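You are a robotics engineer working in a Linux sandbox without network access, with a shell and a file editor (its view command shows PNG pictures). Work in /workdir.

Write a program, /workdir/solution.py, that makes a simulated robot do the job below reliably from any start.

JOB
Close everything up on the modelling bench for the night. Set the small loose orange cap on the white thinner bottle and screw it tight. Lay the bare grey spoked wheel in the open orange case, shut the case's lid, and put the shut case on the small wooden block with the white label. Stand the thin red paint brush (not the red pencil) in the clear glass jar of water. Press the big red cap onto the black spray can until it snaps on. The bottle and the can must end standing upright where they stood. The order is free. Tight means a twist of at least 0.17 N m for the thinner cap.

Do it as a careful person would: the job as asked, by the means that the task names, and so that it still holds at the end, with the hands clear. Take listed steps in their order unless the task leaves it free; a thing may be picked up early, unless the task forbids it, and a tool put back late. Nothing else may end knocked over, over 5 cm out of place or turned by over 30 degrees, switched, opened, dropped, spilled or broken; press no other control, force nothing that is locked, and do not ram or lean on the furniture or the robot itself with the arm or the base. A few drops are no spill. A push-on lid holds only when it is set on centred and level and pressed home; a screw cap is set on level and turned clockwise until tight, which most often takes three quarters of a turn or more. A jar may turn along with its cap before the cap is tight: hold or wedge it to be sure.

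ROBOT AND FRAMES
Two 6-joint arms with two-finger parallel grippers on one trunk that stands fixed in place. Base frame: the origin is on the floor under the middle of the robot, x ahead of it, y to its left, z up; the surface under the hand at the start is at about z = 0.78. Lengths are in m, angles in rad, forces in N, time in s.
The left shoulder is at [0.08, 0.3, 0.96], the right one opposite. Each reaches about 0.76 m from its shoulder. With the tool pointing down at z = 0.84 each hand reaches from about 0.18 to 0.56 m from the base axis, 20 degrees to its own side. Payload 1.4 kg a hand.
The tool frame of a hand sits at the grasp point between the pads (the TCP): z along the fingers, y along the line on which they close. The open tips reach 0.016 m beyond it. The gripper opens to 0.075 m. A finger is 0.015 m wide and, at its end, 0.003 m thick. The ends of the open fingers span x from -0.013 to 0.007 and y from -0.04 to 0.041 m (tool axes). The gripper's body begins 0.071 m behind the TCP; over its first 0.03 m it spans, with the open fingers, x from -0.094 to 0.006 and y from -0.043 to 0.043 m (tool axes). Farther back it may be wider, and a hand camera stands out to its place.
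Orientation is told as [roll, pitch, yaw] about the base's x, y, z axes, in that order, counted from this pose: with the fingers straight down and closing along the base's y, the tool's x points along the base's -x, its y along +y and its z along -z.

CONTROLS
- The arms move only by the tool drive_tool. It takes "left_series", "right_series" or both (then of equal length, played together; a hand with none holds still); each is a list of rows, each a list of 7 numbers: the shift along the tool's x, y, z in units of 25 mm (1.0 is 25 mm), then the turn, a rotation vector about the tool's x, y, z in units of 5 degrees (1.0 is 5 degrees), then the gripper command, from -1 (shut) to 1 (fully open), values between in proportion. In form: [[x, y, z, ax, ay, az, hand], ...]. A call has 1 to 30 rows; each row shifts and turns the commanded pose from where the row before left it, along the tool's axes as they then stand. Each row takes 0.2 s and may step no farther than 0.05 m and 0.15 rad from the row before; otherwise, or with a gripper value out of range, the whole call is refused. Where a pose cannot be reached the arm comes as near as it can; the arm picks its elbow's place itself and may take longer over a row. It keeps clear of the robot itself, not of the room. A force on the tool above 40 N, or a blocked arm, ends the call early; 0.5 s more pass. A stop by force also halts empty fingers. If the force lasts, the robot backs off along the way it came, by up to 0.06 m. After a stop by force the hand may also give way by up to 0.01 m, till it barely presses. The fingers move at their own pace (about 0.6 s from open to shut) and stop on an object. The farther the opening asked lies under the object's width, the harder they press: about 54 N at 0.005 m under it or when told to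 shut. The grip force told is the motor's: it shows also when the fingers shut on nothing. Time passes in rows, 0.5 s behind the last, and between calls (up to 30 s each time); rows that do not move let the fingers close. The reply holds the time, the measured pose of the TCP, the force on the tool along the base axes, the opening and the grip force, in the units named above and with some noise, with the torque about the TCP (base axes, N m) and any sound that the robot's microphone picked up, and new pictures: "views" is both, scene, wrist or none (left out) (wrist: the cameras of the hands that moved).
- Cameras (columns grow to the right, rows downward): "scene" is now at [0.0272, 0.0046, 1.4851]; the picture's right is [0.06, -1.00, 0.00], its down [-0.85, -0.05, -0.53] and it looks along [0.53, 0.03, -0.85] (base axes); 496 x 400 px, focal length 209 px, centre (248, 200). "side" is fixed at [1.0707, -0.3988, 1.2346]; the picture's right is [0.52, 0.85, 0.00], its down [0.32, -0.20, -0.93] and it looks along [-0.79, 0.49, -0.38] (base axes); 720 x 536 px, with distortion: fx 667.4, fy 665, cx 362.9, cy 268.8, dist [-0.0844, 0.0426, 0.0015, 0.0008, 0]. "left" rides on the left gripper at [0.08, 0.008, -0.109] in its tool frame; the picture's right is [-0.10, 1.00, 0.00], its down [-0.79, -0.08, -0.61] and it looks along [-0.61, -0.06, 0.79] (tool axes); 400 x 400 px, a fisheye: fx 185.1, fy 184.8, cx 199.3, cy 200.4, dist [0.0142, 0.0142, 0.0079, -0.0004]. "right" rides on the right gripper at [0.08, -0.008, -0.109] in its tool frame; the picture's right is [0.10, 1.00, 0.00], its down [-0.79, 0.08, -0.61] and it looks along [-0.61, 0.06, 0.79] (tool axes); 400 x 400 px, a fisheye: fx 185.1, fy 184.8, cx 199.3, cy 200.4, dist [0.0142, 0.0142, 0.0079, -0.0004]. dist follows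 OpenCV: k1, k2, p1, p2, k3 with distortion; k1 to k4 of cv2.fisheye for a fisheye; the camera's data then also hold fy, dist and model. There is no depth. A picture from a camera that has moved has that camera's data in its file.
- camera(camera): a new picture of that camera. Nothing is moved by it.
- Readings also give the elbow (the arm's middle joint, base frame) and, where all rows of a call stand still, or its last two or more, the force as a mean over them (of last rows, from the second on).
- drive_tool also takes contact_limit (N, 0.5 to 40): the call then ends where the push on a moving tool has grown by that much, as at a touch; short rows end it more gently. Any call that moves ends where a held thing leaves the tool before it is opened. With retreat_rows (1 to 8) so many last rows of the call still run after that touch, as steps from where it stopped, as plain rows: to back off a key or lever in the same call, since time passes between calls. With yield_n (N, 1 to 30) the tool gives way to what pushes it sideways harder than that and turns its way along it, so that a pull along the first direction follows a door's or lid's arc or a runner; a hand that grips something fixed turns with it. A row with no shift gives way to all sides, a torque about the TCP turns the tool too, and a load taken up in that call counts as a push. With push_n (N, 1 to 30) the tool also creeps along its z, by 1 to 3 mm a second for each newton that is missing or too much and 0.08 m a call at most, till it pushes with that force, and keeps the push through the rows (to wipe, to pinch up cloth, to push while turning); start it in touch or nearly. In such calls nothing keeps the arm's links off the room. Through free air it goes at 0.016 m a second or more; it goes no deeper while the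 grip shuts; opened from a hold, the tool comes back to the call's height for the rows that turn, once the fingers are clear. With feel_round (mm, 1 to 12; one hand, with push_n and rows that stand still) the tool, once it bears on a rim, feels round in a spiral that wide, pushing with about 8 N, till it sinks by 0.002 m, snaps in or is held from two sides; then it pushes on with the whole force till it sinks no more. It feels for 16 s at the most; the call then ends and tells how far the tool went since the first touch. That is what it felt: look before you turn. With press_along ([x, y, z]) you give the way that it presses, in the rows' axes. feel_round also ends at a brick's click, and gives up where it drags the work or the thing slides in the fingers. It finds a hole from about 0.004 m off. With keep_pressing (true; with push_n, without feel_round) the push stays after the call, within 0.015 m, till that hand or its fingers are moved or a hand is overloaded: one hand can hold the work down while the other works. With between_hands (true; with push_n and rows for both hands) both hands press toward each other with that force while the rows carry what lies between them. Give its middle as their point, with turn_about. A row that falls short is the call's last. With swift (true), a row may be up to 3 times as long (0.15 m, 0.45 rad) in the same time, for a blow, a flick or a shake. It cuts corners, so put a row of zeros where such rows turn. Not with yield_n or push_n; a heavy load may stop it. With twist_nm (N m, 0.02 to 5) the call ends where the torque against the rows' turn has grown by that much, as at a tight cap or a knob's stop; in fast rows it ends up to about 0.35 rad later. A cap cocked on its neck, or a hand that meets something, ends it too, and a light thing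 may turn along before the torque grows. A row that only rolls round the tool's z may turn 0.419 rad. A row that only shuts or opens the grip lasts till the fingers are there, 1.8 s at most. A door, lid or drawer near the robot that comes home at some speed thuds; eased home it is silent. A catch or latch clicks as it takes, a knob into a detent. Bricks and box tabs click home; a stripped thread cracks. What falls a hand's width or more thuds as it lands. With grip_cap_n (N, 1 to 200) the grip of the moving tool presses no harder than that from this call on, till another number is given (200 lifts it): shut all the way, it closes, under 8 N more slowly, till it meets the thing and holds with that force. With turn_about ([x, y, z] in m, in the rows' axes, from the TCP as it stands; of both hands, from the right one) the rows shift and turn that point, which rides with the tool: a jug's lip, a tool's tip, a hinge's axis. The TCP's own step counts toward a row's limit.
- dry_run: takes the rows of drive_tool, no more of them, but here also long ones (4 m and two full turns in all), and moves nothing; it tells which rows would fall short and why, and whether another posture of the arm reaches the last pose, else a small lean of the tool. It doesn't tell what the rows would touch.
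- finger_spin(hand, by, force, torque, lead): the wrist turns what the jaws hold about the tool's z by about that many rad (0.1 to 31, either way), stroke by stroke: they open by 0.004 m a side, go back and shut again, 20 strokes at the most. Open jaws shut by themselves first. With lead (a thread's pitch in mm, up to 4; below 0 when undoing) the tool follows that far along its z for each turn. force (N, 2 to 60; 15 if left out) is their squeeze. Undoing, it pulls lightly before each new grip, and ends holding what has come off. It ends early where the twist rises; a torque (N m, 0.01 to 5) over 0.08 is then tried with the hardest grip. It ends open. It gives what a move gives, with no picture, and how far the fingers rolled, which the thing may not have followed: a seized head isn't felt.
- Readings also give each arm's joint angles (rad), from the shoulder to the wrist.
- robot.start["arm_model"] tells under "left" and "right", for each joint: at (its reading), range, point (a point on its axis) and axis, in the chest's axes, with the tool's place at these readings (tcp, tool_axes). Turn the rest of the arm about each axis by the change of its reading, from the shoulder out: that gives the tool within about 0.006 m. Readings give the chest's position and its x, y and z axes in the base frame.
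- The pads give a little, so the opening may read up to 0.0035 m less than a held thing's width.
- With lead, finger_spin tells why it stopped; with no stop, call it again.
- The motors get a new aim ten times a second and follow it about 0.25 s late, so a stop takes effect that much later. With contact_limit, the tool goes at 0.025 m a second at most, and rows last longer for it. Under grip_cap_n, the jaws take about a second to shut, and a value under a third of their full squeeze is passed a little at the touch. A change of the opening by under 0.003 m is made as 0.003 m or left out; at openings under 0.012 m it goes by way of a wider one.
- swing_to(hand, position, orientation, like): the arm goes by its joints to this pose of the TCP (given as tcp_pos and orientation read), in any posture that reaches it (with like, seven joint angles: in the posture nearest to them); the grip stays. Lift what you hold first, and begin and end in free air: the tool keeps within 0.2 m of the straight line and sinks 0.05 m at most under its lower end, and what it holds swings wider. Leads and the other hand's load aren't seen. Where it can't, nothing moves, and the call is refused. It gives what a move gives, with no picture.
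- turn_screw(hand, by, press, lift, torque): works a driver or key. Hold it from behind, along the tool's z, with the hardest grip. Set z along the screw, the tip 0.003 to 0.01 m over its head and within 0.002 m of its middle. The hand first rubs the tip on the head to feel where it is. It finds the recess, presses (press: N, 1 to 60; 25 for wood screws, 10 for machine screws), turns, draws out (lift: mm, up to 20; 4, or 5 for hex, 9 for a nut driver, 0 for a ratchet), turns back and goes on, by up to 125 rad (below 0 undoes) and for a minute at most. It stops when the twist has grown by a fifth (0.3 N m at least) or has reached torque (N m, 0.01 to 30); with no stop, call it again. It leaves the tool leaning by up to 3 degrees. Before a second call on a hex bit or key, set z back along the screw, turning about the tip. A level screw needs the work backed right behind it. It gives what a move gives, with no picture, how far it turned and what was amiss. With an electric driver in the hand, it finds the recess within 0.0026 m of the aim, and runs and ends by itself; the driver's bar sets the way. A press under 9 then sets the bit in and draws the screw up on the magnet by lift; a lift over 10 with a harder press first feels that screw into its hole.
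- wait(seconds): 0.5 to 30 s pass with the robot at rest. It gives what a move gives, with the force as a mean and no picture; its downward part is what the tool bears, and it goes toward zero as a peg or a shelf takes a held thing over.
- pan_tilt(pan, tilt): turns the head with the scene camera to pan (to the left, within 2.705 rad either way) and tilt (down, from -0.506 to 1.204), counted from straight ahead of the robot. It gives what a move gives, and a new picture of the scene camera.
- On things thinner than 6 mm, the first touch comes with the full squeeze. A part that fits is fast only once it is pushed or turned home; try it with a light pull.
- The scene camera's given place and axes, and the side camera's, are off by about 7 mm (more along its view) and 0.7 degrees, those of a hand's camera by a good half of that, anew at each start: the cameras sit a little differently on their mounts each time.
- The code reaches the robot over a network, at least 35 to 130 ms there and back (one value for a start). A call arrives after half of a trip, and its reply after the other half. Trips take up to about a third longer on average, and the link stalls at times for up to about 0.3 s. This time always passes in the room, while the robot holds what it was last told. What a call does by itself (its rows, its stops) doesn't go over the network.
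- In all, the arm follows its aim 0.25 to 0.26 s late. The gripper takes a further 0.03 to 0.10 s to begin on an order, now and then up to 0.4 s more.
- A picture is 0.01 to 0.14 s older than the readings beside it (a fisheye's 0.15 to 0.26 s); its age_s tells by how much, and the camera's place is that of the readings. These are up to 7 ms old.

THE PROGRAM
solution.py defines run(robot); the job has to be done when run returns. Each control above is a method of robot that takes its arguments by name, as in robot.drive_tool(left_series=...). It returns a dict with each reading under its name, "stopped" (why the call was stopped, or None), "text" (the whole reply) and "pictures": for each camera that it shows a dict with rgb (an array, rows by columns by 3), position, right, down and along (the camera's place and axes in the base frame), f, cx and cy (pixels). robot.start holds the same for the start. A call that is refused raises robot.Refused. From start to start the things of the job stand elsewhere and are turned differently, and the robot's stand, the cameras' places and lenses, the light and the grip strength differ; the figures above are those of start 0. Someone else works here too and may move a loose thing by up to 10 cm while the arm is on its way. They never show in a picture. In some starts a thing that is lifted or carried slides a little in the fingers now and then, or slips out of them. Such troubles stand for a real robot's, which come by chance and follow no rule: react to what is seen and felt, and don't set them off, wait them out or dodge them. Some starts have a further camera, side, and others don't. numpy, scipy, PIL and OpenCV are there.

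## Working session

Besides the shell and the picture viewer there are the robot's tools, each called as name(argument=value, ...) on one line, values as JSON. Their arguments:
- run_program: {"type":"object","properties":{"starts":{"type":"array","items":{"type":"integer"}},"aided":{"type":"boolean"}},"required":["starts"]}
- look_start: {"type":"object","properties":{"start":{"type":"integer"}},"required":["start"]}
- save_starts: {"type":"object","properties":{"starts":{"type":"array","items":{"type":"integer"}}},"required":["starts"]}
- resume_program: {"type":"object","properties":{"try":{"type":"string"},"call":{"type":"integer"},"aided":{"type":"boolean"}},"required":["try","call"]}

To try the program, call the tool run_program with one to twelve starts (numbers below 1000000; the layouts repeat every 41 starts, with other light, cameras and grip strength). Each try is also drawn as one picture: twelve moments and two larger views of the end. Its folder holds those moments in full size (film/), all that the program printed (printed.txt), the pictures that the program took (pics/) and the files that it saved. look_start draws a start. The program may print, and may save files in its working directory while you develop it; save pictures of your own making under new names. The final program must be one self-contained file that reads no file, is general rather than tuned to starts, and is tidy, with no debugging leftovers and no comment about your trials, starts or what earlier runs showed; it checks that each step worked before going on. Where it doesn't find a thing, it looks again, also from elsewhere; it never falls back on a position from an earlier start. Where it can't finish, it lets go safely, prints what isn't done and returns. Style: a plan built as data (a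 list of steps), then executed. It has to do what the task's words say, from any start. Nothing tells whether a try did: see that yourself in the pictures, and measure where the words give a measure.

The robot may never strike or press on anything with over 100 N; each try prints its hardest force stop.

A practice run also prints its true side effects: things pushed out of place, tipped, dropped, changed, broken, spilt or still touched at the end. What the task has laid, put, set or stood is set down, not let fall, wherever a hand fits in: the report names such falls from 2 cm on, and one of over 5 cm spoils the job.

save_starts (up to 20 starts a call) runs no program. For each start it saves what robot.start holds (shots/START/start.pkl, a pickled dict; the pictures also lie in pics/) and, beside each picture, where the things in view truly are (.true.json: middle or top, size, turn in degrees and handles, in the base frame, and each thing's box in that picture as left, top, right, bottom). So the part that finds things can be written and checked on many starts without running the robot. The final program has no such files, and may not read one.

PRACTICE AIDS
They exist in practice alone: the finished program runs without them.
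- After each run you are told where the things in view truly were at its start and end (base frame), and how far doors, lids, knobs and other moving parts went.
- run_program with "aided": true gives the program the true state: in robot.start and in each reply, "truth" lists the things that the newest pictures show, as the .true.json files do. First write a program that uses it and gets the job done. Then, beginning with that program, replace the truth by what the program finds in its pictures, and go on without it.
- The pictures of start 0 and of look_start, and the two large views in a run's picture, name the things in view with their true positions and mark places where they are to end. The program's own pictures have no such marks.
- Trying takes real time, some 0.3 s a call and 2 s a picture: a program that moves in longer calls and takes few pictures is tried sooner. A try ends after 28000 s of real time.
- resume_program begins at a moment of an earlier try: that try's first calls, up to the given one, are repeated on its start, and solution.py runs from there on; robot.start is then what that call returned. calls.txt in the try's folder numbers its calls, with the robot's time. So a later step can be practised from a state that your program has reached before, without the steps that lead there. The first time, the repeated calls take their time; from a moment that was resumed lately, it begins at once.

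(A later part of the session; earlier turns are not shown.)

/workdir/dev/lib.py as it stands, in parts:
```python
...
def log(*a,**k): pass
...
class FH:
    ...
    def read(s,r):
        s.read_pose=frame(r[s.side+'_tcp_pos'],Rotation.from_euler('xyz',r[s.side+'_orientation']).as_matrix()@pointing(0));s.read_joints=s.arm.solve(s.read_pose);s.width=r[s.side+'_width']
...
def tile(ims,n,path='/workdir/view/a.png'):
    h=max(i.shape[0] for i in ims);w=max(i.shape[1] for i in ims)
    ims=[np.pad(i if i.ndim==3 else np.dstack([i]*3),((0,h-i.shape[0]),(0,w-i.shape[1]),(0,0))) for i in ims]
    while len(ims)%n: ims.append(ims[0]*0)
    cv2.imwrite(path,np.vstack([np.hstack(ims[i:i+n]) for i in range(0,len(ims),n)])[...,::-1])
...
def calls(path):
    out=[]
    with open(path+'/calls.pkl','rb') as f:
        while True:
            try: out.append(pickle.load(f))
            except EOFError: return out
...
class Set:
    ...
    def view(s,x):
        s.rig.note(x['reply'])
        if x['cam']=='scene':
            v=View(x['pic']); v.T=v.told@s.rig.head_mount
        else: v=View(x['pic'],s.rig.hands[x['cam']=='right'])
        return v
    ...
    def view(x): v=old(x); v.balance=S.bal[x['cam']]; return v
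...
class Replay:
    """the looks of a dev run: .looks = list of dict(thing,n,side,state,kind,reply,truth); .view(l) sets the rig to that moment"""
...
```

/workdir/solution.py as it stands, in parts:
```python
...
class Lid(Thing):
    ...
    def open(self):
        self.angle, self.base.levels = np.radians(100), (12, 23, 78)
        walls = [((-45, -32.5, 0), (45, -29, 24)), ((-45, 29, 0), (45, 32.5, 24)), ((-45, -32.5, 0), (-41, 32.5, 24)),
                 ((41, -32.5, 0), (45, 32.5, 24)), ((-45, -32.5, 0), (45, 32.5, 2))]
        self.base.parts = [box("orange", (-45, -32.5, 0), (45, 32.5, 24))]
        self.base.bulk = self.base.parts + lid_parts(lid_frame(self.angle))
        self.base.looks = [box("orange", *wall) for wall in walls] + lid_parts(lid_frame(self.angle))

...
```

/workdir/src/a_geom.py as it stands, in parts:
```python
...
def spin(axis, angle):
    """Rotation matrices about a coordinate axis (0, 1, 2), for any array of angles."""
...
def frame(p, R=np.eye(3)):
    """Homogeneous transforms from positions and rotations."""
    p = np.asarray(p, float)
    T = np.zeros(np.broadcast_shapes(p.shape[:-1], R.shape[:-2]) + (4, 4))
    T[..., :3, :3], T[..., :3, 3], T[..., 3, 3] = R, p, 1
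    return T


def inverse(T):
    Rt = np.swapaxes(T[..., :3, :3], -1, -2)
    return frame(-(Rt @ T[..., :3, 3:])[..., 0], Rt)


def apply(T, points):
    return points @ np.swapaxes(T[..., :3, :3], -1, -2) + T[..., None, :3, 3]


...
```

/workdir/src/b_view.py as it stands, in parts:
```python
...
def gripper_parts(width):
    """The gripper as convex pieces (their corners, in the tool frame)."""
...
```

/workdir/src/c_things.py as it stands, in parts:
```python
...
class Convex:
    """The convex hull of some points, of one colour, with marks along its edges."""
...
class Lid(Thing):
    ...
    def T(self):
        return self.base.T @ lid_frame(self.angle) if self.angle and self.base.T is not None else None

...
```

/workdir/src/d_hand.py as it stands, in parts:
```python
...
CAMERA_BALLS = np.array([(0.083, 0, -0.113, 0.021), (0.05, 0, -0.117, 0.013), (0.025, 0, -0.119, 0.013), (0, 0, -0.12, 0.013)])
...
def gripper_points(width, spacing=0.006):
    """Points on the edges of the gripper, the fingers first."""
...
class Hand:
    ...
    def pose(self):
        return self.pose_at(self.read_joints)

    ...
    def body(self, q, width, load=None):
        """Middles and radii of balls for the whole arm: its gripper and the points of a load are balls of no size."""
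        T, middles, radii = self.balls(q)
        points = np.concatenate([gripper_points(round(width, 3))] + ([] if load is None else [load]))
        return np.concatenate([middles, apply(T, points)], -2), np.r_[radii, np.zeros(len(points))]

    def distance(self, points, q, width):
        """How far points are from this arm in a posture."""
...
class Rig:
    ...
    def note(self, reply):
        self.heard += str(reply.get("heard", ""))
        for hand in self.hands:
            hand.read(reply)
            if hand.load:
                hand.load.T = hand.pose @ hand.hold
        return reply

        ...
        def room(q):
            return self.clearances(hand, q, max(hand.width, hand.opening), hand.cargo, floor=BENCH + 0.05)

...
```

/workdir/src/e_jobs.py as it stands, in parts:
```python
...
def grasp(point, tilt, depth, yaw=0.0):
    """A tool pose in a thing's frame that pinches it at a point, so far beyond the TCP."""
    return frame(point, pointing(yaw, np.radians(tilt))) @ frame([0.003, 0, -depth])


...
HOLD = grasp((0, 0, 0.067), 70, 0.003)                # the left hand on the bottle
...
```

View /workdir/view/a.png

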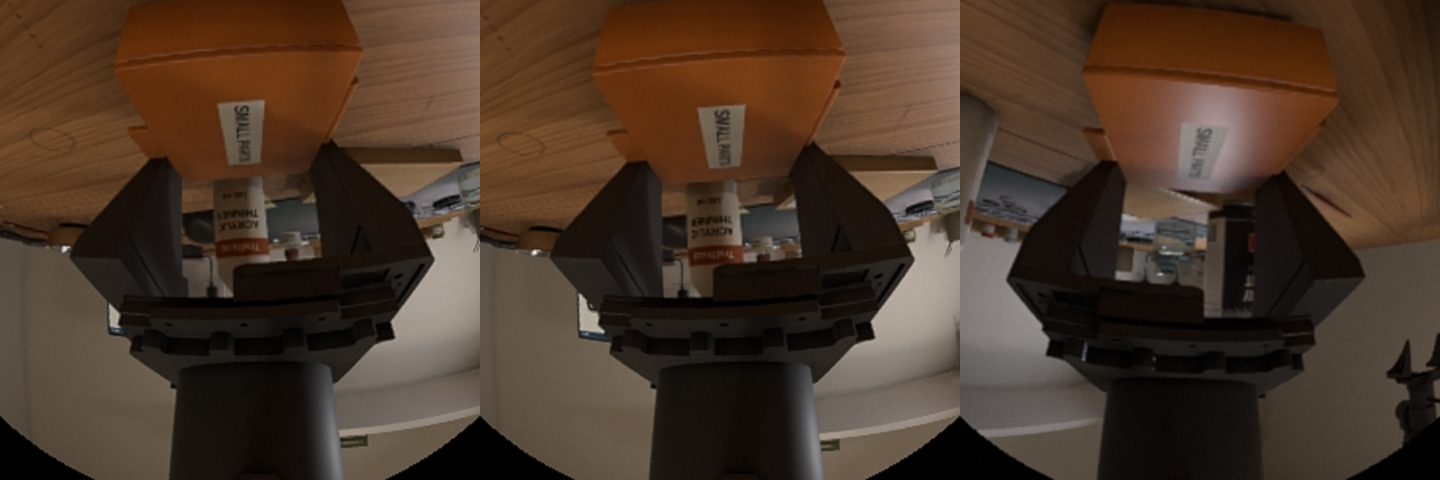

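```bash
cd /workdir && cat > dev/mkprobe.py <<'E'
exec(open('/workdir/dev/lib.py').read())
run,n,side,div=sys.argv[1],int(sys.argv[2]),sys.argv[3],int(sys.argv[4])
C=[c for c in calls('runs/'+run) if c[0]!='follow']
rows=C[n][1][side+'_series']
open('/workdir/solution.py','w').write('''import numpy as np
ROWS=%r
def run(robot):
    for row in ROWS[:9]:
        r=robot.drive_tool(%s_series=[[x/%d for x in row[:6]]+[-1]]*%d, views="wrist")
        print(r["t"],r["%s_tcp_pos"],r["%s_width"],r["stopped"],r.get("heard"),[(t["centre"],t.get("tilt")) for t in r.get("truth",[]) if "orange parts" in t["name"]])
        if r["stopped"]: break
'''%(rows,side,div,div,side,side))
E
python3 dev/mkprobe.py 026_start43 109 left 5; sed -n 105,112p runs/026_start43/calls.txt | cut -c1-150
```

```text
105 205.3 s drive_tool
106 206.7 s drive_tool
107 207.7 s drive_tool
108 209.0 s drive_tool
109 211.4 s drive_tool
110 212.4 s drive_tool
111 213.4 s drive_tool
112 214.8 s drive_tool
```

resume_program(try="026_start43", call=108, aided=true)

```text
start 43: the program ran to its end; ended at 216 s after 4 calls; force stops 0; side effects: case tipped; case was dropped, not set down; orange parts case was let fall 8 cm into its place; picture: runs/027_start43/film.png
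truly, at the start (base frame, m): thinner bottle middle [0.481, -0.086, 0.838], turned -99.0 degrees; grey spoked wheel middle [0.349, -0.173, 0.787], turned -91.0 degrees; parts case top [0.359, -0.044, 0.782], turned -2.0 degrees; parts case lid middle [0.361, -0.003, 0.839], turned to 100.0 degrees (shut 0.0, open 115.0); orange parts case middle [0.359, -0.044, 0.792], turned -2.0 degrees; wooden display base middle [0.53, 0.048, 0.79], turned -25.0 degrees; red paint brush middle [0.402, 0.256, 0.783], turned 87.0 degrees; rinsing jar middle [0.616, 0.203, 0.822], turned 37.0 degrees; spray can middle [0.329, 0.236, 0.869], turned -127.0 degrees; lid middle [0.5, 0.31, 0.806], turned -90.0 degrees; thinner cap middle [0.46, -0.17, 0.787], turned -90.0 degrees; timer dial middle [0.575, -0.285, 0.828], turned to 0.0 degrees (shut 0.0, open 355.0); kitchen timer middle [0.575, -0.285, 0.797], turned -90.0 degrees; steel parts dish middle [0.595, -0.405, 0.801], turned -90.0 degrees; black computer mouse middle [0.63, -0.169, 0.801], turned -87.0 degrees; instruction sheet middle [0.36, -0.57, 0.78], its own corners [[0.267, -0.725, 0.78], [0.474, -0.71, 0.78], [0.453, -0.415, 0.78], [0.246, -0.43, 0.781]], 100% lying open
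truly, at the end (base frame, m): thinner bottle middle [0.486, -0.086, 0.838], turned -99.0 degrees; grey spoked wheel middle [0.411, -0.054, 0.81], turned -108.0 degrees; parts case top [0.419, -0.059, 0.825], turned -122.0 degrees; parts case lid middle [0.397, -0.049, 0.825], turned to 0.1 degrees (shut 0.0, open 115.0); orange parts case middle [0.41, -0.055, 0.825], turned -122.0 degrees; wooden display base middle [0.53, 0.048, 0.79], turned -25.0 degrees; red paint brush middle [0.402, 0.256, 0.783], turned 87.0 degrees; rinsing jar middle [0.616, 0.203, 0.822], turned 37.0 degrees; spray can middle [0.329, 0.236, 0.869], turned -127.0 degrees; thinner cap middle [0.486, -0.086, 0.895], turned -110.0 degrees; instruction sheet middle [0.36, -0.57, 0.78], its own corners [[0.267, -0.725, 0.78], [0.474, -0.71, 0.78], [0.453, -0.415, 0.78], [0.246, -0.43, 0.781]], 100% lying open; black computer mouse middle [0.63, -0.169, 0.801], turned -87.0 degrees; timer dial middle [0.575, -0.285, 0.828], turned to 0.0 degrees (shut 0.0, open 355.0); left mouse button middle [0.653, -0.15, 0.81], turned to -0.0 degrees (shut 0.0, open 2.0); kitchen timer middle [0.575, -0.285, 0.797], turned -90.0 degrees; right mouse button middle [0.656, -0.185, 0.81], turned to -0.0 degrees (shut 0.0, open 2.0)
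truly, parts that move: parts case lid turns from 0 (shut) to 115 (open) degrees: 100 at the start, -0 to 100.1 on the way, 0.1 at the end; timer dial turns from 0 (shut) to 355 (open) degrees: 0 at the start, 0 to 0 on the way, 0 at the end; right mouse button turns from 0 (shut) to 2 (open) degrees: -0 at the start, -0 to -0 on the way, -0 at the end; tweezer leg turns from 0 (shut) to 6 (open) degrees: -0 at the start, -0 to -0 on the way, -0 at the end; left mouse button turns from 0 (shut) to 2 (open) degrees: -0 at the start, -0 to -0 on the way, -0 at the end; scroll wheel turns from 0 (shut) to 360 (open) degrees: 0 at the start, 0 to 0 on the way, 0 at the end
210.6 [0.3619, -0.05, 0.8738] 0.0647 None None [([0.339, -0.042, 0.862], 1)]
212.2 [0.3645, -0.054, 0.9025] 0.0647 None None [([0.341, -0.048, 0.89], 4)]
213.8 [0.3673, -0.0558, 0.9319] 0.0647 None None [([0.343, -0.051, 0.919], 7)]
215.7 [0.3682, -0.0575, 0.9617] 0.0 stopped in row 5 (left hand): the held thing left the tool; the commanded pose is now the measured one None [([0.41, -0.055, 0.825], 90)]
```

```bash
cd /workdir && cat > solution.py <<'E'
def run(robot):
    for axis,k in ((4,-1),(4,1),(3,1),(3,-1)):
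        for sign in (1,-1):
            row=[0]*6+[-1]; row[axis]=k*sign
            r=robot.drive_tool(left_series=[row]*4+[[0]*6+[-1]]*3, views="wrist")
            print(r["t"],r["left_tcp_pos"],r["left_width"],r["stopped"],r.get("heard"),[(t["centre"],t.get("tilt")) for t in r.get("truth",[]) if "orange parts" in t["name"]])
            if r["stopped"]: return
E
```

```text
(no output)
```

resume_program(try="026_start43", call=108, aided=true)

```text
start 43: the program ran to its end; ended at 225 s after 8 calls; force stops 0; side effects: case is still touched; case lid is still touched; picture: runs/028_start43/film.png
truly, at the start (base frame, m): thinner bottle middle [0.481, -0.086, 0.838], turned -99.0 degrees; grey spoked wheel middle [0.349, -0.173, 0.787], turned -91.0 degrees; parts case top [0.359, -0.044, 0.782], turned -2.0 degrees; parts case lid middle [0.361, -0.003, 0.839], turned to 100.0 degrees (shut 0.0, open 115.0); orange parts case middle [0.359, -0.044, 0.792], turned -2.0 degrees; wooden display base middle [0.53, 0.048, 0.79], turned -25.0 degrees; red paint brush middle [0.402, 0.256, 0.783], turned 87.0 degrees; rinsing jar middle [0.616, 0.203, 0.822], turned 37.0 degrees; spray can middle [0.329, 0.236, 0.869], turned -127.0 degrees; lid middle [0.5, 0.31, 0.806], turned -90.0 degrees; thinner cap middle [0.46, -0.17, 0.787], turned -90.0 degrees; timer dial middle [0.575, -0.285, 0.828], turned to 0.0 degrees (shut 0.0, open 355.0); kitchen timer middle [0.575, -0.285, 0.797], turned -90.0 degrees; steel parts dish middle [0.595, -0.405, 0.801], turned -90.0 degrees; black computer mouse middle [0.63, -0.169, 0.801], turned -87.0 degrees; instruction sheet middle [0.36, -0.57, 0.78], its own corners [[0.267, -0.725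, 0.78], [0.474, -0.71, 0.78], [0.453, -0.415, 0.78], [0.246, -0.43, 0.781]], 100% lying open
truly, at the end (base frame, m): thinner bottle middle [0.486, -0.086, 0.838], turned -99.0 degrees; parts case top [0.335, -0.042, 0.83], turned -15.0 degrees; parts case lid middle [0.335, -0.043, 0.854], turned to -0.0 degrees (shut 0.0, open 115.0); orange parts case middle [0.335, -0.042, 0.84], turned -15.0 degrees; wooden display base middle [0.53, 0.048, 0.79], turned -25.0 degrees; red paint brush middle [0.402, 0.256, 0.783], turned 87.0 degrees; rinsing jar middle [0.616, 0.203, 0.822], turned 37.0 degrees; spray can middle [0.329, 0.236, 0.869], turned -127.0 degrees; thinner cap middle [0.486, -0.086, 0.895], turned -110.0 degrees; instruction sheet middle [0.36, -0.57, 0.78], its own corners [[0.267, -0.725, 0.78], [0.474, -0.71, 0.78], [0.453, -0.415, 0.78], [0.246, -0.43, 0.781]], 100% lying open; black computer mouse middle [0.63, -0.169, 0.801], turned -87.0 degrees; left mouse button middle [0.653, -0.15, 0.81], turned to -0.0 degrees (shut 0.0, open 2.0); timer dial middle [0.575, -0.285, 0.828], turned to 0.0 degrees (shut 0.0, open 355.0); kitchen timer middle [0.575, -0.285, 0.797], turned -90.0 degrees; scroll wheel middle [0.662, -0.167, 0.802], turned to 0.0 degrees (shut 0.0, open 360.0); right mouse button middle [0.656, -0.185, 0.81], turned to -0.0 degrees (shut 0.0, open 2.0)
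truly, parts that move: parts case lid turns from 0 (shut) to 115 (open) degrees: 100 at the start, -0 to 100 on the way, -0 at the end; timer dial turns from 0 (shut) to 355 (open) degrees: 0 at the start, 0 to 0 on the way, 0 at the end; left mouse button turns from 0 (shut) to 2 (open) degrees: -0 at the start, -0 to -0 on the way, -0 at the end; scroll wheel turns from 0 (shut) to 360 (open) degrees: 0 at the start, 0 to 0 on the way, 0 at the end; right mouse button turns from 0 (shut) to 2 (open) degrees: -0 at the start, -0 to -0 on the way, -0 at the end
210.9 [0.3603, -0.0478, 0.8515] 0.0647 None None [([0.341, -0.039, 0.834], 19)]
212.9 [0.3595, -0.0484, 0.8582] 0.0647 None None [([0.335, -0.041, 0.847], 1)]
214.9 [0.3602, -0.0492, 0.8586] 0.0647 None None [([0.335, -0.043, 0.856], 19)]
216.9 [0.3603, -0.0484, 0.8517] 0.0647 None None [([0.337, -0.04, 0.841], 1)]
218.9 [0.36, -0.0479, 0.8513] 0.0647 None None [([0.336, -0.038, 0.841], 17)]
220.9 [0.3599, -0.0477, 0.858] 0.0647 None None [([0.337, -0.039, 0.847], 1)]
222.9 [0.3599, -0.0497, 0.8586] 0.0647 None None [([0.337, -0.043, 0.846], 16)]
224.9 [0.36, -0.049, 0.851] 0.0647 None None [([0.335, -0.042, 0.84], 1)]
```

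```bash
cd /workdir; awk '/===== .*block/{f=1} f' runs/026_start54/log.txt | head -30 | cut -c1-200; echo ...; grep -n "=====\|TROUBLE\|plan \|STOCK" runs/026_start54/log.txt | cut -c1-330
```

```text
===== put the case on the block
plan case 0.96 right q [ 54.  27. 123.  -3.  30.  41.] [37. 51. 78. 14. 23. 29.]
  #71 t174  r n30 p[351   0 849] F[0 1 2] w74.8 g0   
  #72 t175  r n2 p[351  -1 849] F[0 1 2] w74.8 g0   pic
      =  case e[0 5 1] yaw-1 tilt0/0 sup 0.71/458 moved 12
  #73 t176  r n3 p[354   7 828] F[-1 -3  2] w74.8 g0   
  #74 t177  r n2 p[355  10 831] F[-1 -4  0] w74.8 g0   
  #75 t178  r n2 p[353  11 830] F[1 0 1] w74.8 g0   
  #76 t179  r n2 p[354   7 828] F[-1 -2  2] w74.8 g0   
  #77 t180  r n2 p[353   8 829] F[0 0 0] w74.8 g0   
  #78 t181  r n2 p[353   8 829] F[ 0 -1  0] w74.8 g0   pic
      =  case e[0 6 1] yaw-0 tilt0/0 sup 0.65/463 
  #79 t183  r n4 p[356  12 805] F[ 0 -1  5] w74.8 g0   
  #80 t184  r n2 p[358  11 805] F[-1 -1  6] w74.8 g0   
  #81 t185  r n2 p[358  12 804] F[0 0 5] w74.8 g0   
  #82 t186  r n2 p[358  12 804] F[0 0 5] w74.8 g0   
  #83 t187  r n2 p[358  12 804] F[0 0 5] w74.8 g0   
  #84 t188  r n2 p[358  12 804] F[0 0 5] w74.8 g0   pic
      =  case e[-1  6  0] yaw-1 tilt0/0 sup 0.69/355 
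  #85 t189  r n2 p[358  12 804] F[-1 -3  4] w74.8 g0   
  #86 t190  r n2 p[358  12 804] F[-1 -1  4] w74.8 g0   
  #87 t190  r n2 p[358  12 804] F[-1 -1  5] w74.8 g0   
  #88 t192  r n2 p[358  12 804] F[-1 -1  4] w74.8 g0   
  #89 t192  r n2 p[358  12 804] F[-1 -1  5] w74.8 g0   pic
      =  case e[-1  6  0] yaw-1 tilt0/1 sup 0.68/348 
  #90 t194  r n2 p[358  12 804] F[-2 -2  4] w74.8 g0   
  #91 t194  r n2 p[358  12 804] F[-1 -3  4] w74.8 g0   
  #92 t195  r n2 p[358  12 804] F[-1 -3  3] w74.8 g0   
  #93 t196  r n2 p[358  12 804] F[-1 -3  4] w74.8 g0   
  #94 t197  r n2 p[358  12 804] F[-1 -2  4] w74.8 g0   pic
...
14:STOCK 19 views 41s|red cap e[-1 -3 -2] (1.09)|case e[-1 -3 -1] yaw-0 (1.17)|can e[-2 -2 -1] (1.15)|orange cap e[-2 0 -1] (1.14)|wheel e[-1 -1 1] (1.02)|bottle e[-2 -1 -1] (1.32)|block e[-3 -1 -2] yaw1 (1.09)|brush e[-2 -1 -1] yaw0 (1.13)|jar e[-3 -2 -3] (1.17)|lid open
15:===== set the orange cap on the bottle
16:plan orange cap 0.91 right q [  5.  29. 114.  16. -22. -39.] [19. 23. 96. 31. -2.  1.]
54:===== lay the wheel in the case
55:plan wheel 2.21 left q [-58.  57.  62.  44.   1.   2.] [-44.  34. 103.  31.  13.  40.]
56:plan wheel 2.21 left q [-58.  57.  62.  44.   1.   2.] [-44.  34. 103.  31.  13.  40.]
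91:===== shut the case
92:lid plan 0.45111695801612295 left [-47.  37.  97.  39. -11. -50.] heading -0.0
106:===== put the case on the block
107:plan case 0.96 right q [ 54.  27. 123.  -3.  30.  41.] [37. 51. 78. 14. 23. 29.]
141:TROUBLE the right hand does not get to the case
175:STOCK 13 views 31s|red cap e[-1 -3 -2] (1.04)|case e[-2 -2 0] yaw-1 (1.24)|can e[-1 -3 -1] (1.14)|orange cap e[-1 0 -2] ON(1.01)|wheel NONEON(1.02)|bottle e[-2 0 0] (1.34)|block e[-1 -1 -3] yaw1 (0.99)|brush e[-3 -1 -1] yaw0 (1.03)|jar e[-2 -2 -3] (1.11)|
176:===== put the case on the block
177:plan case 0.96 right q [ 54.  28. 122.  -2.  31.  42.] [37. 51. 77. 14. 23. 29.]
211:TROUBLE the right hand does not get to the case
246:STOCK 13 views 33s|red cap e[-1 -4 -2] (1.06)|case e[-2 -2 0] yaw0 (1.30)|can e[-1 -3 -1] (1.12)|orange cap e[-1 0 -2] ON(1.01)|wheel NONEON(1.02)|bottle e[-1 0 0] (1.32)|block e[-2 -2 -3] yaw0 (1.05)|brush e[-3 -1 -1] yaw0 (1.07)|jar e[-2 -3 -3] (1.13)|
247:===== screw the orange cap tight
248:screw plan 3.64 0.0 [-0.12 -0.02  0.01] lean -9.0
332:TROUBLE the cap is not between the fingers
367:STOCK 13 views 29s|red cap e[-1 -3 -2] (1.06)|case e[-2 -1 -1] yaw0 (1.26)|can e[-2 -2 -1] (1.10)|orange cap e[-1 0 -3] ON(1.07)|wheel NONEON(1.02)|bottle e[-2 0 -1] (1.37)|block e[-1 -1 -3] yaw-0 (1.05)|brush e[-3 -1 -1] yaw-0 (1.06)|jar e[-1 -2 -4] (1.10)|
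368:===== screw the orange cap tight
369:screw plan 3.48 290.0 [-0.05 -0.04  0.01] lean -13.0
449:===== press the red cap onto the can
450:plan red cap 0.24 left q [ 3. 40. 90. 41. 34. 70.] [-22.  14.  96.  38.  -1.  -1.]
534:===== stand the brush in the jar
535:plan brush 1.29 left q [  11.    5.  151.   23.   14. -106.] [ -8.  40.  92. -24.  22.   6.]
536:plan brush 1.29 left q [  11.    5.  151.   23.   14. -106.] [ -8.  40.  92. -24.  22.   6.]
592:===== put the case on the block
593:plan case 0.97 right q [ 54.  28. 122.  -2.  31.  42.] [37. 51. 77. 15. 24. 30.]
624:TROUBLE the right hand does not get to the case
659:STOCK 13 views 27s|red cap e[-4 -1 0] ON(1.06)|case e[-2 -2 0] yaw0 (1.25)|can e[-4 -1 0] (1.01)|orange cap e[-3 0 2] ON(1.07)|wheel NONEON(1.02)|bottle e[-3 0 0] (1.42)|block e[-2 -1 -2] yaw0 (1.00)|brush e[-36 3 8] yaw83 tilt62/88ON(1.06)|jar e[-3 -3 -2] (1.07)|
```

```bash
cd /workdir && cat > dev/t53.py <<'E'
exec(open('/workdir/dev/lib.py').read())
R=Replay('026_start54'); ims=[]
for l in R.looks:
    if l['n'] in (84,94) and l['thing']=='case':
        v=R.view(l); h=v.hand; G=inverse(R.rig.things['case'].T)@h.pose; print((G[:3,3]*1e3).round(1),G[:3,:3])
        ims.append(cv2.resize(v.rgb[100:400,50:350],None,fx=2,fy=2,interpolation=cv2.INTER_CUBIC))
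tile(ims,2)
E
python3 dev/t53.py; sed -n 248,334p runs/026_start54/log.txt | cut -c1-170 | grep -v "n2 p" | tail -50
```

```text
[22.3  1.8 23.4] [[-0.69  0.01  0.72]
 [ 0.01  1.    0.  ]
 [-0.72  0.01 -0.69]]
[23.   3.1 23.6] [[-0.69  0.    0.73]
 [ 0.01  1.    0.01]
 [-0.73  0.01 -0.69]]
screw plan 3.64 0.0 [-0.12 -0.02  0.01] lean -9.0
  #190 t419  l n20 p[ 542  312 1060] F[3 0 3] w74.8 g0   
  #191 t423  l n19 p[ 427 -133  897] F[-3  6  2] w74.8 g0   
      =  orange cap e[11 -7  0] tilt0/0 sup 0.89/48 moved 14
  #193 t426  l n8 p[ 471 -139  854] F[-3  5  1] w74.8 g0   
      =  orange cap e[ 5 -7  2] tilt0/0 sup 0.65/79 
      =  orange cap e[ 6 -8  3] tilt0/0 sup 0.71/75 
  #201 t435  l n6 p[ 503 -139  840] F[-6  8  1] w74.8 g0   
      =  orange cap e[ 6 -8  3] tilt0/0 sup 0.36/22 
  #205 t441  l n3 p[ 503 -142  840] F[ 2 -3  0] w42.4 g35   
  #206 t442  l n4 p[ 502 -140  842] F[-2  2 -3] w42.4 g35   
  #207 t447  l n21 p[ 384 -161  845] F[ 0  3 -1] w42.4 g34   
  #211 t454  r n19 p[ 413 -170  971] F[3 1 2] w40.0 g0   
      =  orange cap e[0 1 0] tilt0/0 sup 0.84/109 moved 10
  #213 t457  r n6 p[ 374 -166  947] F[5 2 3] w40.0 g0   
      =  orange cap e[-2  2 -2] tilt0/0 sup 0.98/52 
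  #215 t459  r n3 p[ 372 -164  927] F[7 1 2] w40.0 g0   
      =  orange cap e[0 2 1] tilt0/1 sup 0.92/35 
      =  orange cap e[1 3 1] tilt0/1 sup 0.88/35 
  #226 t470  r n4 p[ 374 -164  923] F[-6 -3 -1] w40.0 g0   
  #231 t476  r n3 p[ 373 -165  923] F[-4 -2  0] w23.8 g59   
  #232 t479  r n11 p[ 375 -171  925] F[ 6 -1  2] w23.8 g59   
  #233 t480  r n3 p[ 372 -169  924] F[5 0 1] w35.9 g0   
  #234 t482  r n8 p[ 373 -162  924] F[0 0 1] w35.9 g0   
  #239 t488  r n3 p[ 373 -166  922] F[3 1 3] w22.4 g58   
  #240 t492  r n12 p[ 375 -172  924] F[6 0 2] w22.4 g59   
  #241 t493  r n3 p[ 369 -167  924] F[5 0 1] w35.4 g0   
  #242 t495  r n7 p[ 372 -161  924] F[2 0 1] w35.4 g0   
  #247 t500  r n3 p[ 372 -167  923] F[-3 -1  0] w21.9 g59   
  #248 t504  r n12 p[ 373 -173  924] F[ 1 -2  1] w21.9 g59   
  #249 t506  r n3 p[ 368 -170  925] F[4 0 1] w35.9 g0   
  #250 t508  r n8 p[ 372 -162  924] F[2 0 2] w35.9 g0   
  #255 t513  r n3 p[ 372 -167  922] F[4 2 2] w20.5 g59   
  #256 t514  r n3 p[ 365 -170  924] F[0 0 1] w40.2 g0   
  #257 t516  r n4 p[ 367 -170  923] F[3 2 1] w40.5 g0   
  #258 t517  r n3 p[ 366 -166  944] F[-7 -2 -3] w40.5 g0   
  #259 t519  r n5 p[ 402 -166  963] F[-4 -2 -4] w40.5 g0   
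  #260 t523  r n17 p[ 247 -580 1024] F[-1  2  0] w40.5 g0   
  #261 t527  l n16 p[ 502 -141  852] F[-4  6  1] w42.4 g34   
  #262 t528  l n3 p[ 502 -141  840] F[0 0 1] w42.4 g34   
  #263 t529  l n3 p[ 503 -143  841] F[-2  2  1] w75.1 g0   
  #264 t532  l n10 p[ 438 -144  876] F[ 4 -5 -2] w75.1 g0   
TROUBLE the cap is not between the fingers
  #266 t534  l n3 p[ 438 -144  876] F[ 3 -4 -1] w75.1 g0   
```

View /workdir/view/a.png

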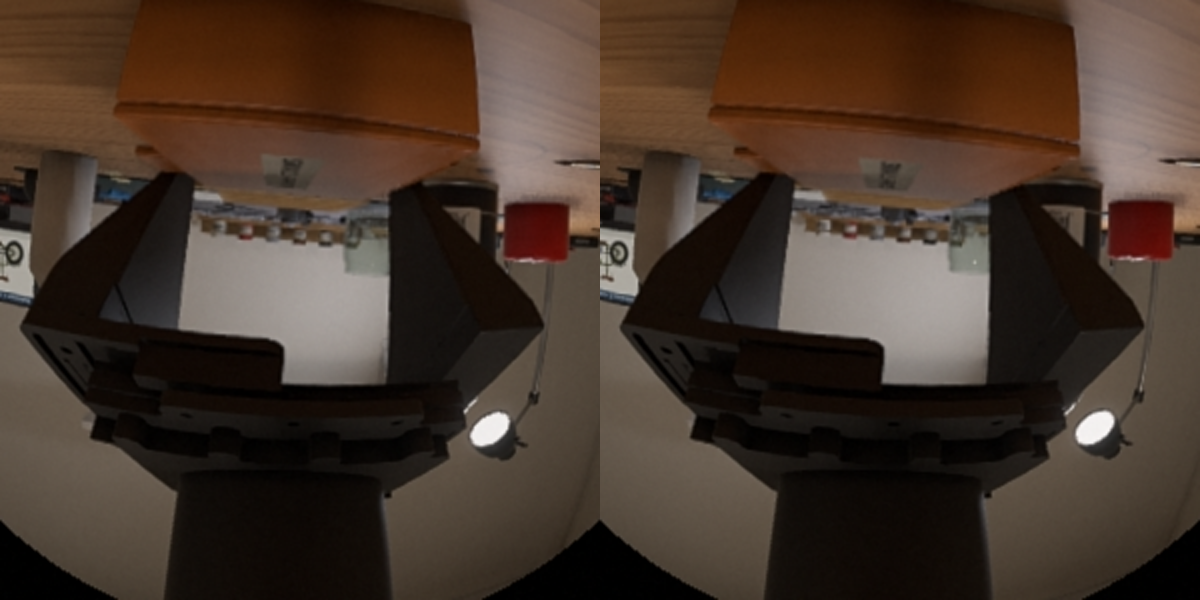

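```bash
cd /workdir && cat > dev/t54.py <<'E'
exec(open('/workdir/dev/lib.py').read())
# cap grips while screwing: width, and where the true cap is in the (estimated) tool frame
for d in sorted(glob.glob('/workdir/runs/%s'%sys.argv[1])):
    if not os.path.exists(d+'/cal.pkl'): continue
    R=Replay(d.split('/')[-1]); rig=R.rig; out=[]; T={}; last=0
    for n,(name,k,r,tag) in enumerate([c for c in calls(d) if c[0]!='follow']):
        for t in r.get('truth') or []: T[t['name']]=t
        if 'left_force' not in r: continue
        if 0.038<r['left_width']<0.047 and r['left_finger_force']>20 and r['right_finger_force']>30 and last<10:
            rig.note(r); h=rig.hands[1]
            p=(inverse(h.pose)@np.r_[T['thinner cap']['centre'],1])[:3]
            out.append('%.1f%s'%(r['right_width']*1e3,(p*1e3).round().astype(int) if len(out)%3==0 else ''))
        last=r['right_finger_force']
    print(d.split('/')[-1],*out)
E
python3 dev/t54.py "02[456]*"
```

```text
024_start41 24.9[-6  1 12] 24.9 24.9 24.9[-7  1 12] 24.6 24.9 24.9[-7  0 14]
024_start47
024_start53 25.0[-5 -2 10] 24.8 24.8 25.0[-7 -2  9] 25.0 24.8 25.0[-7 -2 11]
024_start56 24.8[-6 -2 13] 24.8 24.8 24.8[-7 -2 15] 24.8 24.8 24.8[-7 -2 16]
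024_start59 24.8[-2  0  9] 24.8 24.8 24.8[-4  1 12] 24.8 24.8 24.8[-2  1 11]
024_start63 24.6[-4  0 10] 24.9 24.9 24.9[-7  0 10] 24.9 24.9 24.6[-6  1 12]
024_start70 25.0[-5  0 12] 24.6 25.0 25.0[-6  0 15] 24.6 24.6 25.0[-4  0 18]
024_start77 24.9[-3 -3 13] 24.9 24.6 24.6[-2 -2 15] 24.9 24.6 24.6[-2 -2 16]
025_start42 25.1[-5 -1 12] 24.7 25.1 25.1[-5  0 12] 24.7 24.7 25.1[-6  0 14]
025_start43 24.9[-6  0 10] 24.9 24.6 24.9[-8  0 14] 24.6 24.6 24.9[-8  0 14]
025_start44 24.8[-6 -2 14] 24.8 24.8 24.8[-2 -2 14] 24.8 24.8 24.8[-2 -1 12]
025_start45 24.9[-4  1 12] 24.9 24.8 24.8[-6 -1 12] 24.8 24.8 24.8[-6  0 13]
025_start46
025_start47 24.8[-6 -2 11] 24.8 24.8 24.8[-7 -2 12] 24.8 24.8 24.8[-6 -2 15]
025_start48 24.8[-5  0 12] 24.8 24.8 24.8[-10   1  13] 25.1 24.8 24.8[-11   1  14] 24.8
025_start49 24.8[-4  1 10] 24.6 24.8 24.8[-6  0 14] 24.6 24.8 24.6[-4  0 15]
025_start50 24.6[-7 -1 14] 24.6 24.9 24.6[-9 -1 16] 24.6 24.9 24.6[-10  -1  18] 24.9
025_start51 25.2[-7 -2 10] 24.8 24.8 24.8[-8 -2 12] 24.8 24.8 24.8[-7 -1 11]
025_start52 24.8[-3 -2 14] 24.8 24.5 24.8[-2 -2 17] 24.8 24.5 24.8[-2 -2 17]
025_start64 24.8[-4  1 11] 24.8 24.8 24.8[-5  1 10] 24.8 24.8 24.5[-6  1 14]
026_start43 24.9[-6 -1 10] 24.6 24.6 24.9[-8  0 12] 24.9 24.6 24.6[-7 -1 14]
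026_start44 25.2[-6 -1 13] 24.8 24.8 24.8[-4 -1 15] 24.8 24.8 24.8[-3 -1 14]
026_start45 24.8[-8 -1 10] 24.8 24.9 24.8[-7 -1 14] 24.8 24.9 24.4[-4 -1 17]
026_start46 24.8[-6  0 12] 25.1 24.8 24.8[-9  0 12] 24.8 24.8 24.6[-9  1 14]
026_start48 24.6[-6  0 13] 24.6 24.8 24.6[-7 -1 15] 24.6 24.8 24.6[-7  0 16]
026_start49 24.8[-5  1 10] 24.8 24.8 24.6[-5  1 13] 24.6 24.8 24.6[-3  1 14]
026_start50 24.6[-6 -1 13] 24.9 24.9 24.6[-8 -1 15] 24.6 24.9 24.6[-7 -1 16]
026_start51 25.2[-8  0 10] 24.8 24.8 25.2[-10   0  10] 25.2 24.8 24.8[-8  0 13]
026_start54 23.8[ 7 -1 15] 22.4 21.9 20.5[11 -1 15] 24.8 24.8 24.6[-5  1 15] 24.6
026_start55 24.8[-3  0 10] 24.8 24.8 24.8[-4  0 11] 24.6 24.8 24.8[-6 -1 14]
026_start57 24.7[-5  1  9] 24.7 25.0 25.0[-5  1 11] 24.7 24.7 25.0[-6  2 11]
026_start58 24.7[-3  0 11] 25.0 24.7 24.7[-5  0 13] 25.0 24.7 24.7[-6  0 14]
```

```bash
cd /workdir && cat > dev/t55.py <<'E'
exec(open('/workdir/dev/lib.py').read())
run,a,b=sys.argv[1],int(sys.argv[2]),int(sys.argv[3])
R=Replay(run); rig=R.rig; T={}
for n,(name,k,r,tag) in enumerate([c for c in calls('runs/'+run) if c[0]!='follow']):
    for t in r.get('truth') or []: T[t['name']]=t
    if a<=n<=b:
        rig.note(r); h=rig.hands[1]
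        p=(inverse(h.pose)@np.r_[T['thinner cap']['centre'],1])[:3]
        print(n,len(k.get('right_series',[])),(h.pose[:3,3]*1e3).round(),np.array(T['thinner cap']['centre'])*1e3,T['thinner bottle'].get('tilt'),(p*1e3).round(),np.degrees(h.read_joints).round(1),r['right_force'],[str(r[x])[:150] for x in r if 'reach' in x])
print(np.degrees(h.arm.limits).T, np.degrees(h.zero), h.base)
E
python3 dev/t55.py 026_start54 211 234
```

```text
211 19 [ 413. -169.  967.] [ 372. -166.  907.] 0 [44.  3. 58.] [17.4 31.6 65.8 80.5 -1.3 19.1] [3.0, 0.7, 2.3] []
212 2 [ 413. -169.  966.] [ 372. -166.  907.] 0 [44.  3. 57.] [17.4 31.6 66.  80.3 -1.3 19. ] [0.4, -0.4, 1.0] []
213 6 [ 373. -165.  941.] [ 372. -166.  908.] 0 [-4. -1. 33.] [18.4 34.2 70.4 85.1 -4.7 19.9] [4.6, 1.8, 3.0] []
214 2 [ 373. -165.  941.] [ 372. -166.  908.] 0 [-4. -1. 33.] [18.4 34.1 70.5 85.  -4.7 19.9] [0.6, -0.7, 1.0] []
215 3 [ 372. -163.  922.] [ 372. -166.  906.] 0 [-3. -3. 15.] [18.6 33.3 76.  79.5 -4.9 20.4] [7.2, 0.8, 1.5] []
216 2 [ 371. -163.  919.] [ 370. -166.  905.] 1 [-1. -3. 14.] [18.5 33.1 76.9 78.6 -4.9 20.3] [4.3, 2.0, 3.1] []
217 2 [ 371. -164.  919.] [ 370. -166.  905.] 1 [-1. -2. 14.] [18.6 33.3 76.6 78.9 -4.7 20.3] [-3.1, -2.3, 0.3] []
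218 2 [ 371. -165.  919.] [ 370. -166.  905.] 1 [-1. -1. 14.] [18.4 33.2 76.7 78.9 -4.8 20.3] [4.7, 1.7, 1.3] []
219 2 [ 371. -164.  919.] [ 370. -166.  905.] 1 [-1. -3. 14.] [18.6 33.2 76.7 78.9 -4.8 20.2] [1.0, 0.0, 1.3] []
220 2 [ 371. -164.  919.] [ 370. -166.  905.] 1 [-1. -3. 14.] [18.6 33.2 76.7 78.9 -4.8 20.2] [2.3, -0.6, 1.9] []
221 2 [ 371. -164.  919.] [ 370. -166.  905.] 1 [-1. -3. 14.] [18.6 33.3 76.6 79.  -4.8 20.3] [-3.6, -0.4, -0.1] []
222 2 [ 371. -164.  919.] [ 370. -166.  905.] 1 [-1. -2. 14.] [18.5 33.4 76.5 79.1 -4.7 20.3] [-1.0, 0.0, 0.9] []
223 2 [ 371. -164.  919.] [ 370. -166.  905.] 1 [-1. -2. 14.] [18.5 33.3 76.7 79.  -4.7 20.4] [1.4, 0.3, 1.2] []
224 2 [ 370. -164.  918.] [ 369. -166.  905.] 1 [-1. -2. 13.] [18.5 33.2 77.  78.7 -4.7 20.4] [5.1, 1.1, 3.5] []
225 2 [ 370. -164.  918.] [ 369. -167.  905.] 1 [-1. -3. 13.] [18.5 33.2 77.  78.7 -4.7 20.4] [4.7, 1.4, 3.2] []
226 4 [ 375. -163.  919.] [ 366. -168.  905.] 1 [ 8. -2. 15.] [22.2 34.3 74.8 79.  -2.   2. ] [-6.3, -3.0, -1.0] []
227 2 [ 374. -162.  919.] [ 366. -168.  905.] 1 [ 8. -2. 15.] [22.2 34.2 74.9 79.  -2.1  2. ] [0.7, -0.6, 1.7] []
228 2 [ 374. -162.  919.] [ 366. -168.  905.] 1 [ 8. -2. 15.] [22.2 34.2 74.9 79.  -2.   2. ] [1.5, 0.8, 1.6] []
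229 2 [ 374. -162.  919.] [ 366. -168.  905.] 1 [ 8. -2. 15.] [22.2 34.2 74.9 79.  -2.   2. ] [-1.0, -1.4, 0.7] []
230 2 [ 374. -162.  919.] [ 366. -168.  905.] 1 [ 8. -2. 15.] [22.2 34.4 74.7 79.2 -2.   2. ] [-1.7, -1.6, 0.2] []
231 3 [ 374. -164.  919.] [ 366. -168.  905.] 1 [ 7. -1. 15.] [22.1 34.6 74.5 79.7 -2.   1.9] [-3.6, -1.7, 0.3] []
232 11 [ 374. -170.  919.] [ 366. -168.  905.] 1 [ 6. -1. 15.] [14.7 30.2 81.3 76.1 -6.3 38. ] [5.8, -0.6, 2.0] []
233 3 [ 371. -168.  918.] [ 366. -168.  905.] 1 [ 3. -2. 13.] [14.7 30.1 81.9 75.9 -6.9 38.6] [3.5, 0.8, 0.2] []
234 8 [ 374. -160.  919.] [ 365. -169.  905.] 1 [10. -5. 15.] [22.3 34.4 74.7 79.2 -2.5  2.8] [-0.2, -0.3, 0.7] []
[[-114.59  -88.      2.    -88.    -88.   -118.  ]
 [ 114.59  118.    175.     88.     88.    118.  ]] [ 0.2   0.09 -0.09 -0.93  1.84 -1.63] [-0.01  0.   -0.  ]
```

```bash
cd /workdir && cat > dev/t56.py <<'E'
exec(open('/workdir/dev/lib.py').read())
for d in sorted(glob.glob('/workdir/runs/%s'%sys.argv[1])):
    if not os.path.exists(d+'/cal.pkl'): continue
    R=Replay(d.split('/')[-1]); rig=R.rig; L,H=rig.hands; P=[]; 
    def flush():
        if len(P)>5:
            p=np.array([x[0] for x in P]); k=np.linalg.norm(p-p[0],axis=1).argmax()
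            print(d.split('/')[-1],'left drift',((p[k]-p[0])*1e3).round(1),'room %.0f'%(1e3*min(x[1] for x in P)),min(P,key=lambda x:x[1])[2:],'qL',np.degrees(L.read_joints).round(), re.findall('screw plan (.*)',open(d+'/log.txt').read()))
        P.clear()
    import re
    for n,(name,k,r,tag) in enumerate([c for c in calls(d) if c[0]!='follow']):
        if 'left_force' not in r: continue
        if 0.038<r['left_width']<0.047 and r['left_finger_force']>20 and 'right_series' in k:
            rig.note(r); m,rad=H.body(H.read_joints,H.width); room=L.distance(m,L.read_joints,L.width)-rad
            P.append((L.pose[:3,3],room.min(),int(room.argmin()),n))
            if len(sys.argv)>2: print(n,(L.pose[:3,3]*1e3).round(1),r['left_force'],round(room.min()*1e3),room.argmin())
        elif 'left_series' in k: flush()
E
python3 dev/t56.py "026*"; python3 dev/t56.py "026*54" v | head -30; sed -n '/def gripper_parts/,/^def /p' src/*.py
```

```text
026_start43 left drift [-6.1 -2.8 -2.3] room -1 (244, 189) qL [-58.  29. 128. -44. -16.  -6.] ['2.24 320.0 [-0.12 -0.02  0.01] lean -17.0']
026_start44 left drift [-2.2 -4.4  2.4] room -1 (244, 139) qL [-71.  41. 102. -26. -46. -25.] ['2.35 340.0 [-0.12 -0.02  0.01] lean -17.0']
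026_start45 left drift [-4.8  0.3 -3.4] room 1 (244, 136) qL [-53.  31. 127. -43.  -1.   2.] ['1.69 310.0 [-0.06 -0.01  0.01] lean -21.0']
026_start46 left drift [-0.9 -1.3  0.5] room -0 (244, 138) qL [-62.  36. 119. -50.  -2.  -1.] ['0.14 300.0 [0. 0. 0.] lean -13.0']
026_start48 left drift [-4.5 -3.3  0.2] room 2 (241, 127) qL [-58.  30. 125. -48.  -7.  -4.] ['1.89 310.0 [-0.12 -0.02  0.01] lean -13.0']
026_start49 left drift [-3.2  2.4 -1.8] room -1 (228, 121) qL [-44.  46.  95. -23.  33.  17.] ['2.12 280.0 [-0.08  0.03  0.01] lean -21.0']
026_start50 left drift [-2.7 -1.7  0.1] room 1 (244, 137) qL [-37.  30. 133. -46.  23.  10.] ['0.30 300.0 [0. 0. 0.] lean -21.0']
026_start51 left drift [-1.4 -1.6  0.2] room -2 (244, 163) qL [-42.  37. 119. -43.  27.  12.] ['0.30 290.0 [0. 0. 0.] lean -17.0']
026_start54 left drift [-8.9 -3.5 -2.6] room -4 (248, 256) qL [-68.  52.  78.   9. -60. -41.] ['3.64 0.0 [-0.12 -0.02  0.01] lean -9.0', '3.48 290.0 [-0.05 -0.04  0.01] lean -13.0']
026_start54 left drift [-4.2  1.5 -3.8] room -3 (248, 321) qL [-45.  49.  91. -22.  24.  11.] ['3.64 0.0 [-0.12 -0.02  0.01] lean -9.0', '3.48 290.0 [-0.05 -0.04  0.01] lean -13.0']
026_start55 left drift [-1.6 -2.9  0.7] room -0 (244, 127) qL [-55.  34. 125. -49.   8.   2.] ['0.24 300.0 [0. 0. 0.] lean -21.0']
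026_start57 left drift [-1.7 -2.1  0.7] room -0 (244, 164) qL [-58.  46. 100. -38.  -0.   1.] ['0.23 300.0 [0. 0. 0.] lean -21.0']
026_start58 left drift [-0.7 -1.6  0.1] room -0 (244, 212) qL [-49.  44. 105. -37.   8.   6.] ['0.79 300.0 [0. 0. 0.] lean -21.0']
211 [ 374.6 -172.   859.3] [0.7, 0.3, -2.6] 20 16
212 [ 374.5 -172.   859.4] [0.1, -0.4, -2.8] 20 16
213 [ 374.6 -172.1  859.6] [0.3, -0.6, -3.3] 12 244
214 [ 374.6 -172.3  859.8] [0.8, 1.0, -2.9] 11 241
215 [ 372.6 -171.7  857.9] [-1.2, 6.6, -2.8] 5 243
216 [ 372.2 -170.8  857. ] [0.0, 0.4, -3.2] 4 244
217 [ 372.2 -170.8  857. ] [-0.8, 1.3, -2.9] 4 244
218 [ 372.2 -170.9  857.1] [0.0, 0.5, -2.6] 4 244
219 [ 372.2 -170.9  857.1] [-0.2, 0.9, -2.8] 3 244
220 [ 372.2 -170.9  857.2] [-0.8, 1.1, -3.4] 3 244
221 [ 372.1 -171.   857.2] [-0.5, 0.4, -3.3] 3 244
222 [ 372.1 -171.   857.3] [-1.2, 1.2, -3.0] 3 244
223 [ 372.1 -171.   857.3] [-0.7, 1.1, -2.6] 3 244
224 [ 371.3 -171.   856.8] [-0.4, 1.8, -2.9] 3 244
225 [ 371.3 -171.   856.9] [-1.2, 0.6, -2.7] 3 244
226 [ 369.7 -172.6  856.8] [-1.2, -1.2, -2.0] 1 244
227 [ 369.7 -172.6  856.9] [-0.6, 0.5, -1.6] 1 244
228 [ 369.6 -172.6  856.9] [-0.7, 0.5, -3.1] 1 244
229 [ 369.6 -172.6  856.9] [-0.4, 0.8, -2.7] 1 244
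230 [ 369.6 -172.7  856.9] [-0.7, -0.1, -2.8] 1 244
231 [ 369.6 -172.5  856.9] [-0.9, 1.6, -3.0] 3 244
232 [ 369.9 -171.8  857.8] [-0.1, -0.1, -3.7] 9 245
233 [ 370.  -171.8  857.9] [-1.1, -0.3, -2.2] 4 249
234 [ 369.  -172.8  857.7] [-0.8, -0.6, -2.9] 2 244
235 [ 368.7 -173.1  857.5] [-1.0, -0.8, -3.8] 2 244
236 [ 368.3 -173.8  857.2] [-1.2, 0.3, -3.5] 2 244
237 [ 368.3 -173.9  857.2] [-1.3, 0.8, -3.3] 1 244
238 [ 368.1 -174.   857.1] [-1.6, 0.2, -3.8] 2 244
239 [ 367.8 -173.6  856.7] [-1.4, 0.0, -3.1] 4 244
240 [ 368.4 -172.2  857.8] [-1.7, 0.4, -3.3] 9 245
def gripper_parts(width):
    """The gripper as convex pieces (their corners, in the tool frame)."""
    # Cuts through a finger: z, back x, front x, thickness.
    cuts = [(0.016, -0.008, 0.002, 0.003), (-0.010, -0.024, 0.005, 0.009),
            (-0.040, -0.055, 0.007, 0.021), (-0.060, -0.092, 0.008, 0.026), (-0.071, -0.092, 0.008, 0.026)]
    parts = [box_corners((-0.094, -0.045, -0.101), (0.006, 0.045, -0.062)),
             box_corners((-0.078, -0.033, -0.160), (-0.010, 0.033, -0.101))]
    for sign in (1, -1):
        rings = [[(x, sign * (width / 2 + t), z) for x in (back, front) for t in (0, thick)]
                 for z, back, front, thick in cuts]
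        parts += [np.array(a + b) for a, b in zip(rings, rings[1:])]
    return parts


def with_midpoints(corners, steps=4):
```

```bash
cd /workdir && cat > dev/t57.py <<'E'
exec(open('/workdir/dev/lib.py').read())
P=gripper_points(0.04); print(len(P),[(i,(P[i-19]*1e3).round()) for i in (228,241,243,244,245,248,249)])
def room(H,lean,stroke,w=0.04,wl=0.0425):
    out=[]
    for a in np.radians([-stroke,0,stroke]):
        G=frame(np.zeros(3),spin(2,a))@grasp((0,0,0.116),-lean,0.010)
        p=apply(inverse(H)@G,gripper_points(w,0.003))
        d=np.min([Convex(part).distance(p) for part in gripper_parts(wl)],0); out.append((round(d.min()*1e3),(gripper_points(w,0.003)[d.argmin()]*1e3).round()))
    return out
for lean in (9,13,21,25):
    print(lean,room(HOLD,lean,22))
for tilt,z,dep in ((70,.067,.003),(70,.067,.006),(70,.064,.003),(73,.072,.003),(75,.076,.003),(65,.055,.003),(60,.045,.003)):
    H=grasp((0,0,z),tilt,dep); cam=apply(H,CAMERA_BALLS[:1,:3])[0][2]-0.021
    print(tilt,z,dep,'cam %.0f'%(cam*1e3),[[room(H,l,s,w)[0][0] for l in (9,13,17,21,25)] for s,w in ((22,.04),(22,.036),(22,.025),(15,.036))])
E
python3 dev/t57.py; sed -n '/^def pointing/,/^def /p' src/a_geom.py
```

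```text
284 [(228, array([-3., 23., 16.])), (241, array([  2., -23.,  16.])), (243, array([ 2., 20., 16.])), (244, array([ 2., 23., 16.])), (245, array([  3., -25.,   7.])), (248, array([ 3., 25.,  7.])), (249, array([  4., -27.,  -1.]))]
9 [(1, array([  2., -24.,  12.])), (7, array([  2., -23.,  16.])), (1, array([ 2., 24., 12.]))]
13 [(1, array([  2., -24.,  12.])), (7, array([  2., -23.,  16.])), (1, array([ 2., 24., 12.]))]
21 [(2, array([ -1., -23.,  16.])), (7, array([  2., -23.,  16.])), (2, array([-1., 23., 16.]))]
25 [(1, array([ -1., -23.,  16.])), (7, array([  2., -23.,  16.])), (1, array([-1., 23., 16.]))]
70 0.067 0.003 cam 5 [[1, 1, 2, 2, 1], [3, 3, 3, 3, 3], [7, 7, 7, 7, 7], [2, 3, 3, 3, 3]]
70 0.067 0.006 cam 6 [[2, 2, 2, 2, 3], [4, 4, 4, 4, 4], [8, 8, 8, 8, 8], [5, 5, 4, 4, 4]]
70 0.064 0.003 cam 2 [[2, 2, 2, 2, 3], [3, 3, 4, 4, 3], [7, 7, 8, 8, 7], [4, 4, 3, 3, 3]]
73 0.072 0.003 cam 3 [[2, 2, 2, 2, 2], [3, 3, 3, 3, 3], [7, 7, 7, 7, 7], [3, 3, 3, 3, 3]]
75 0.076 0.003 cam 2 [[1, 1, 1, 1, 1], [3, 3, 3, 3, 3], [7, 7, 7, 7, 7], [2, 3, 3, 3, 3]]
65 0.055 0.003 cam 5 [[1, 1, 1, 1, 1], [3, 3, 3, 3, 3], [4, 6, 6, 7, 7], [2, 3, 3, 3, 3]]
60 0.045 0.003 cam 8 [[-4, -3, -3, -2, -2], [-4, -3, -2, -1, 0], [-2, -1, 1, 2, 3], [-1, 0, 0, 1, 1]]
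def pointing(yaw, tilt=0.0):
    """Tool axes: fingers down, leaning by tilt toward the heading yaw, closing across it."""
    return spin(2, yaw) @ spin(1, np.pi - np.asarray(tilt))


def between(A, B, steps):
```

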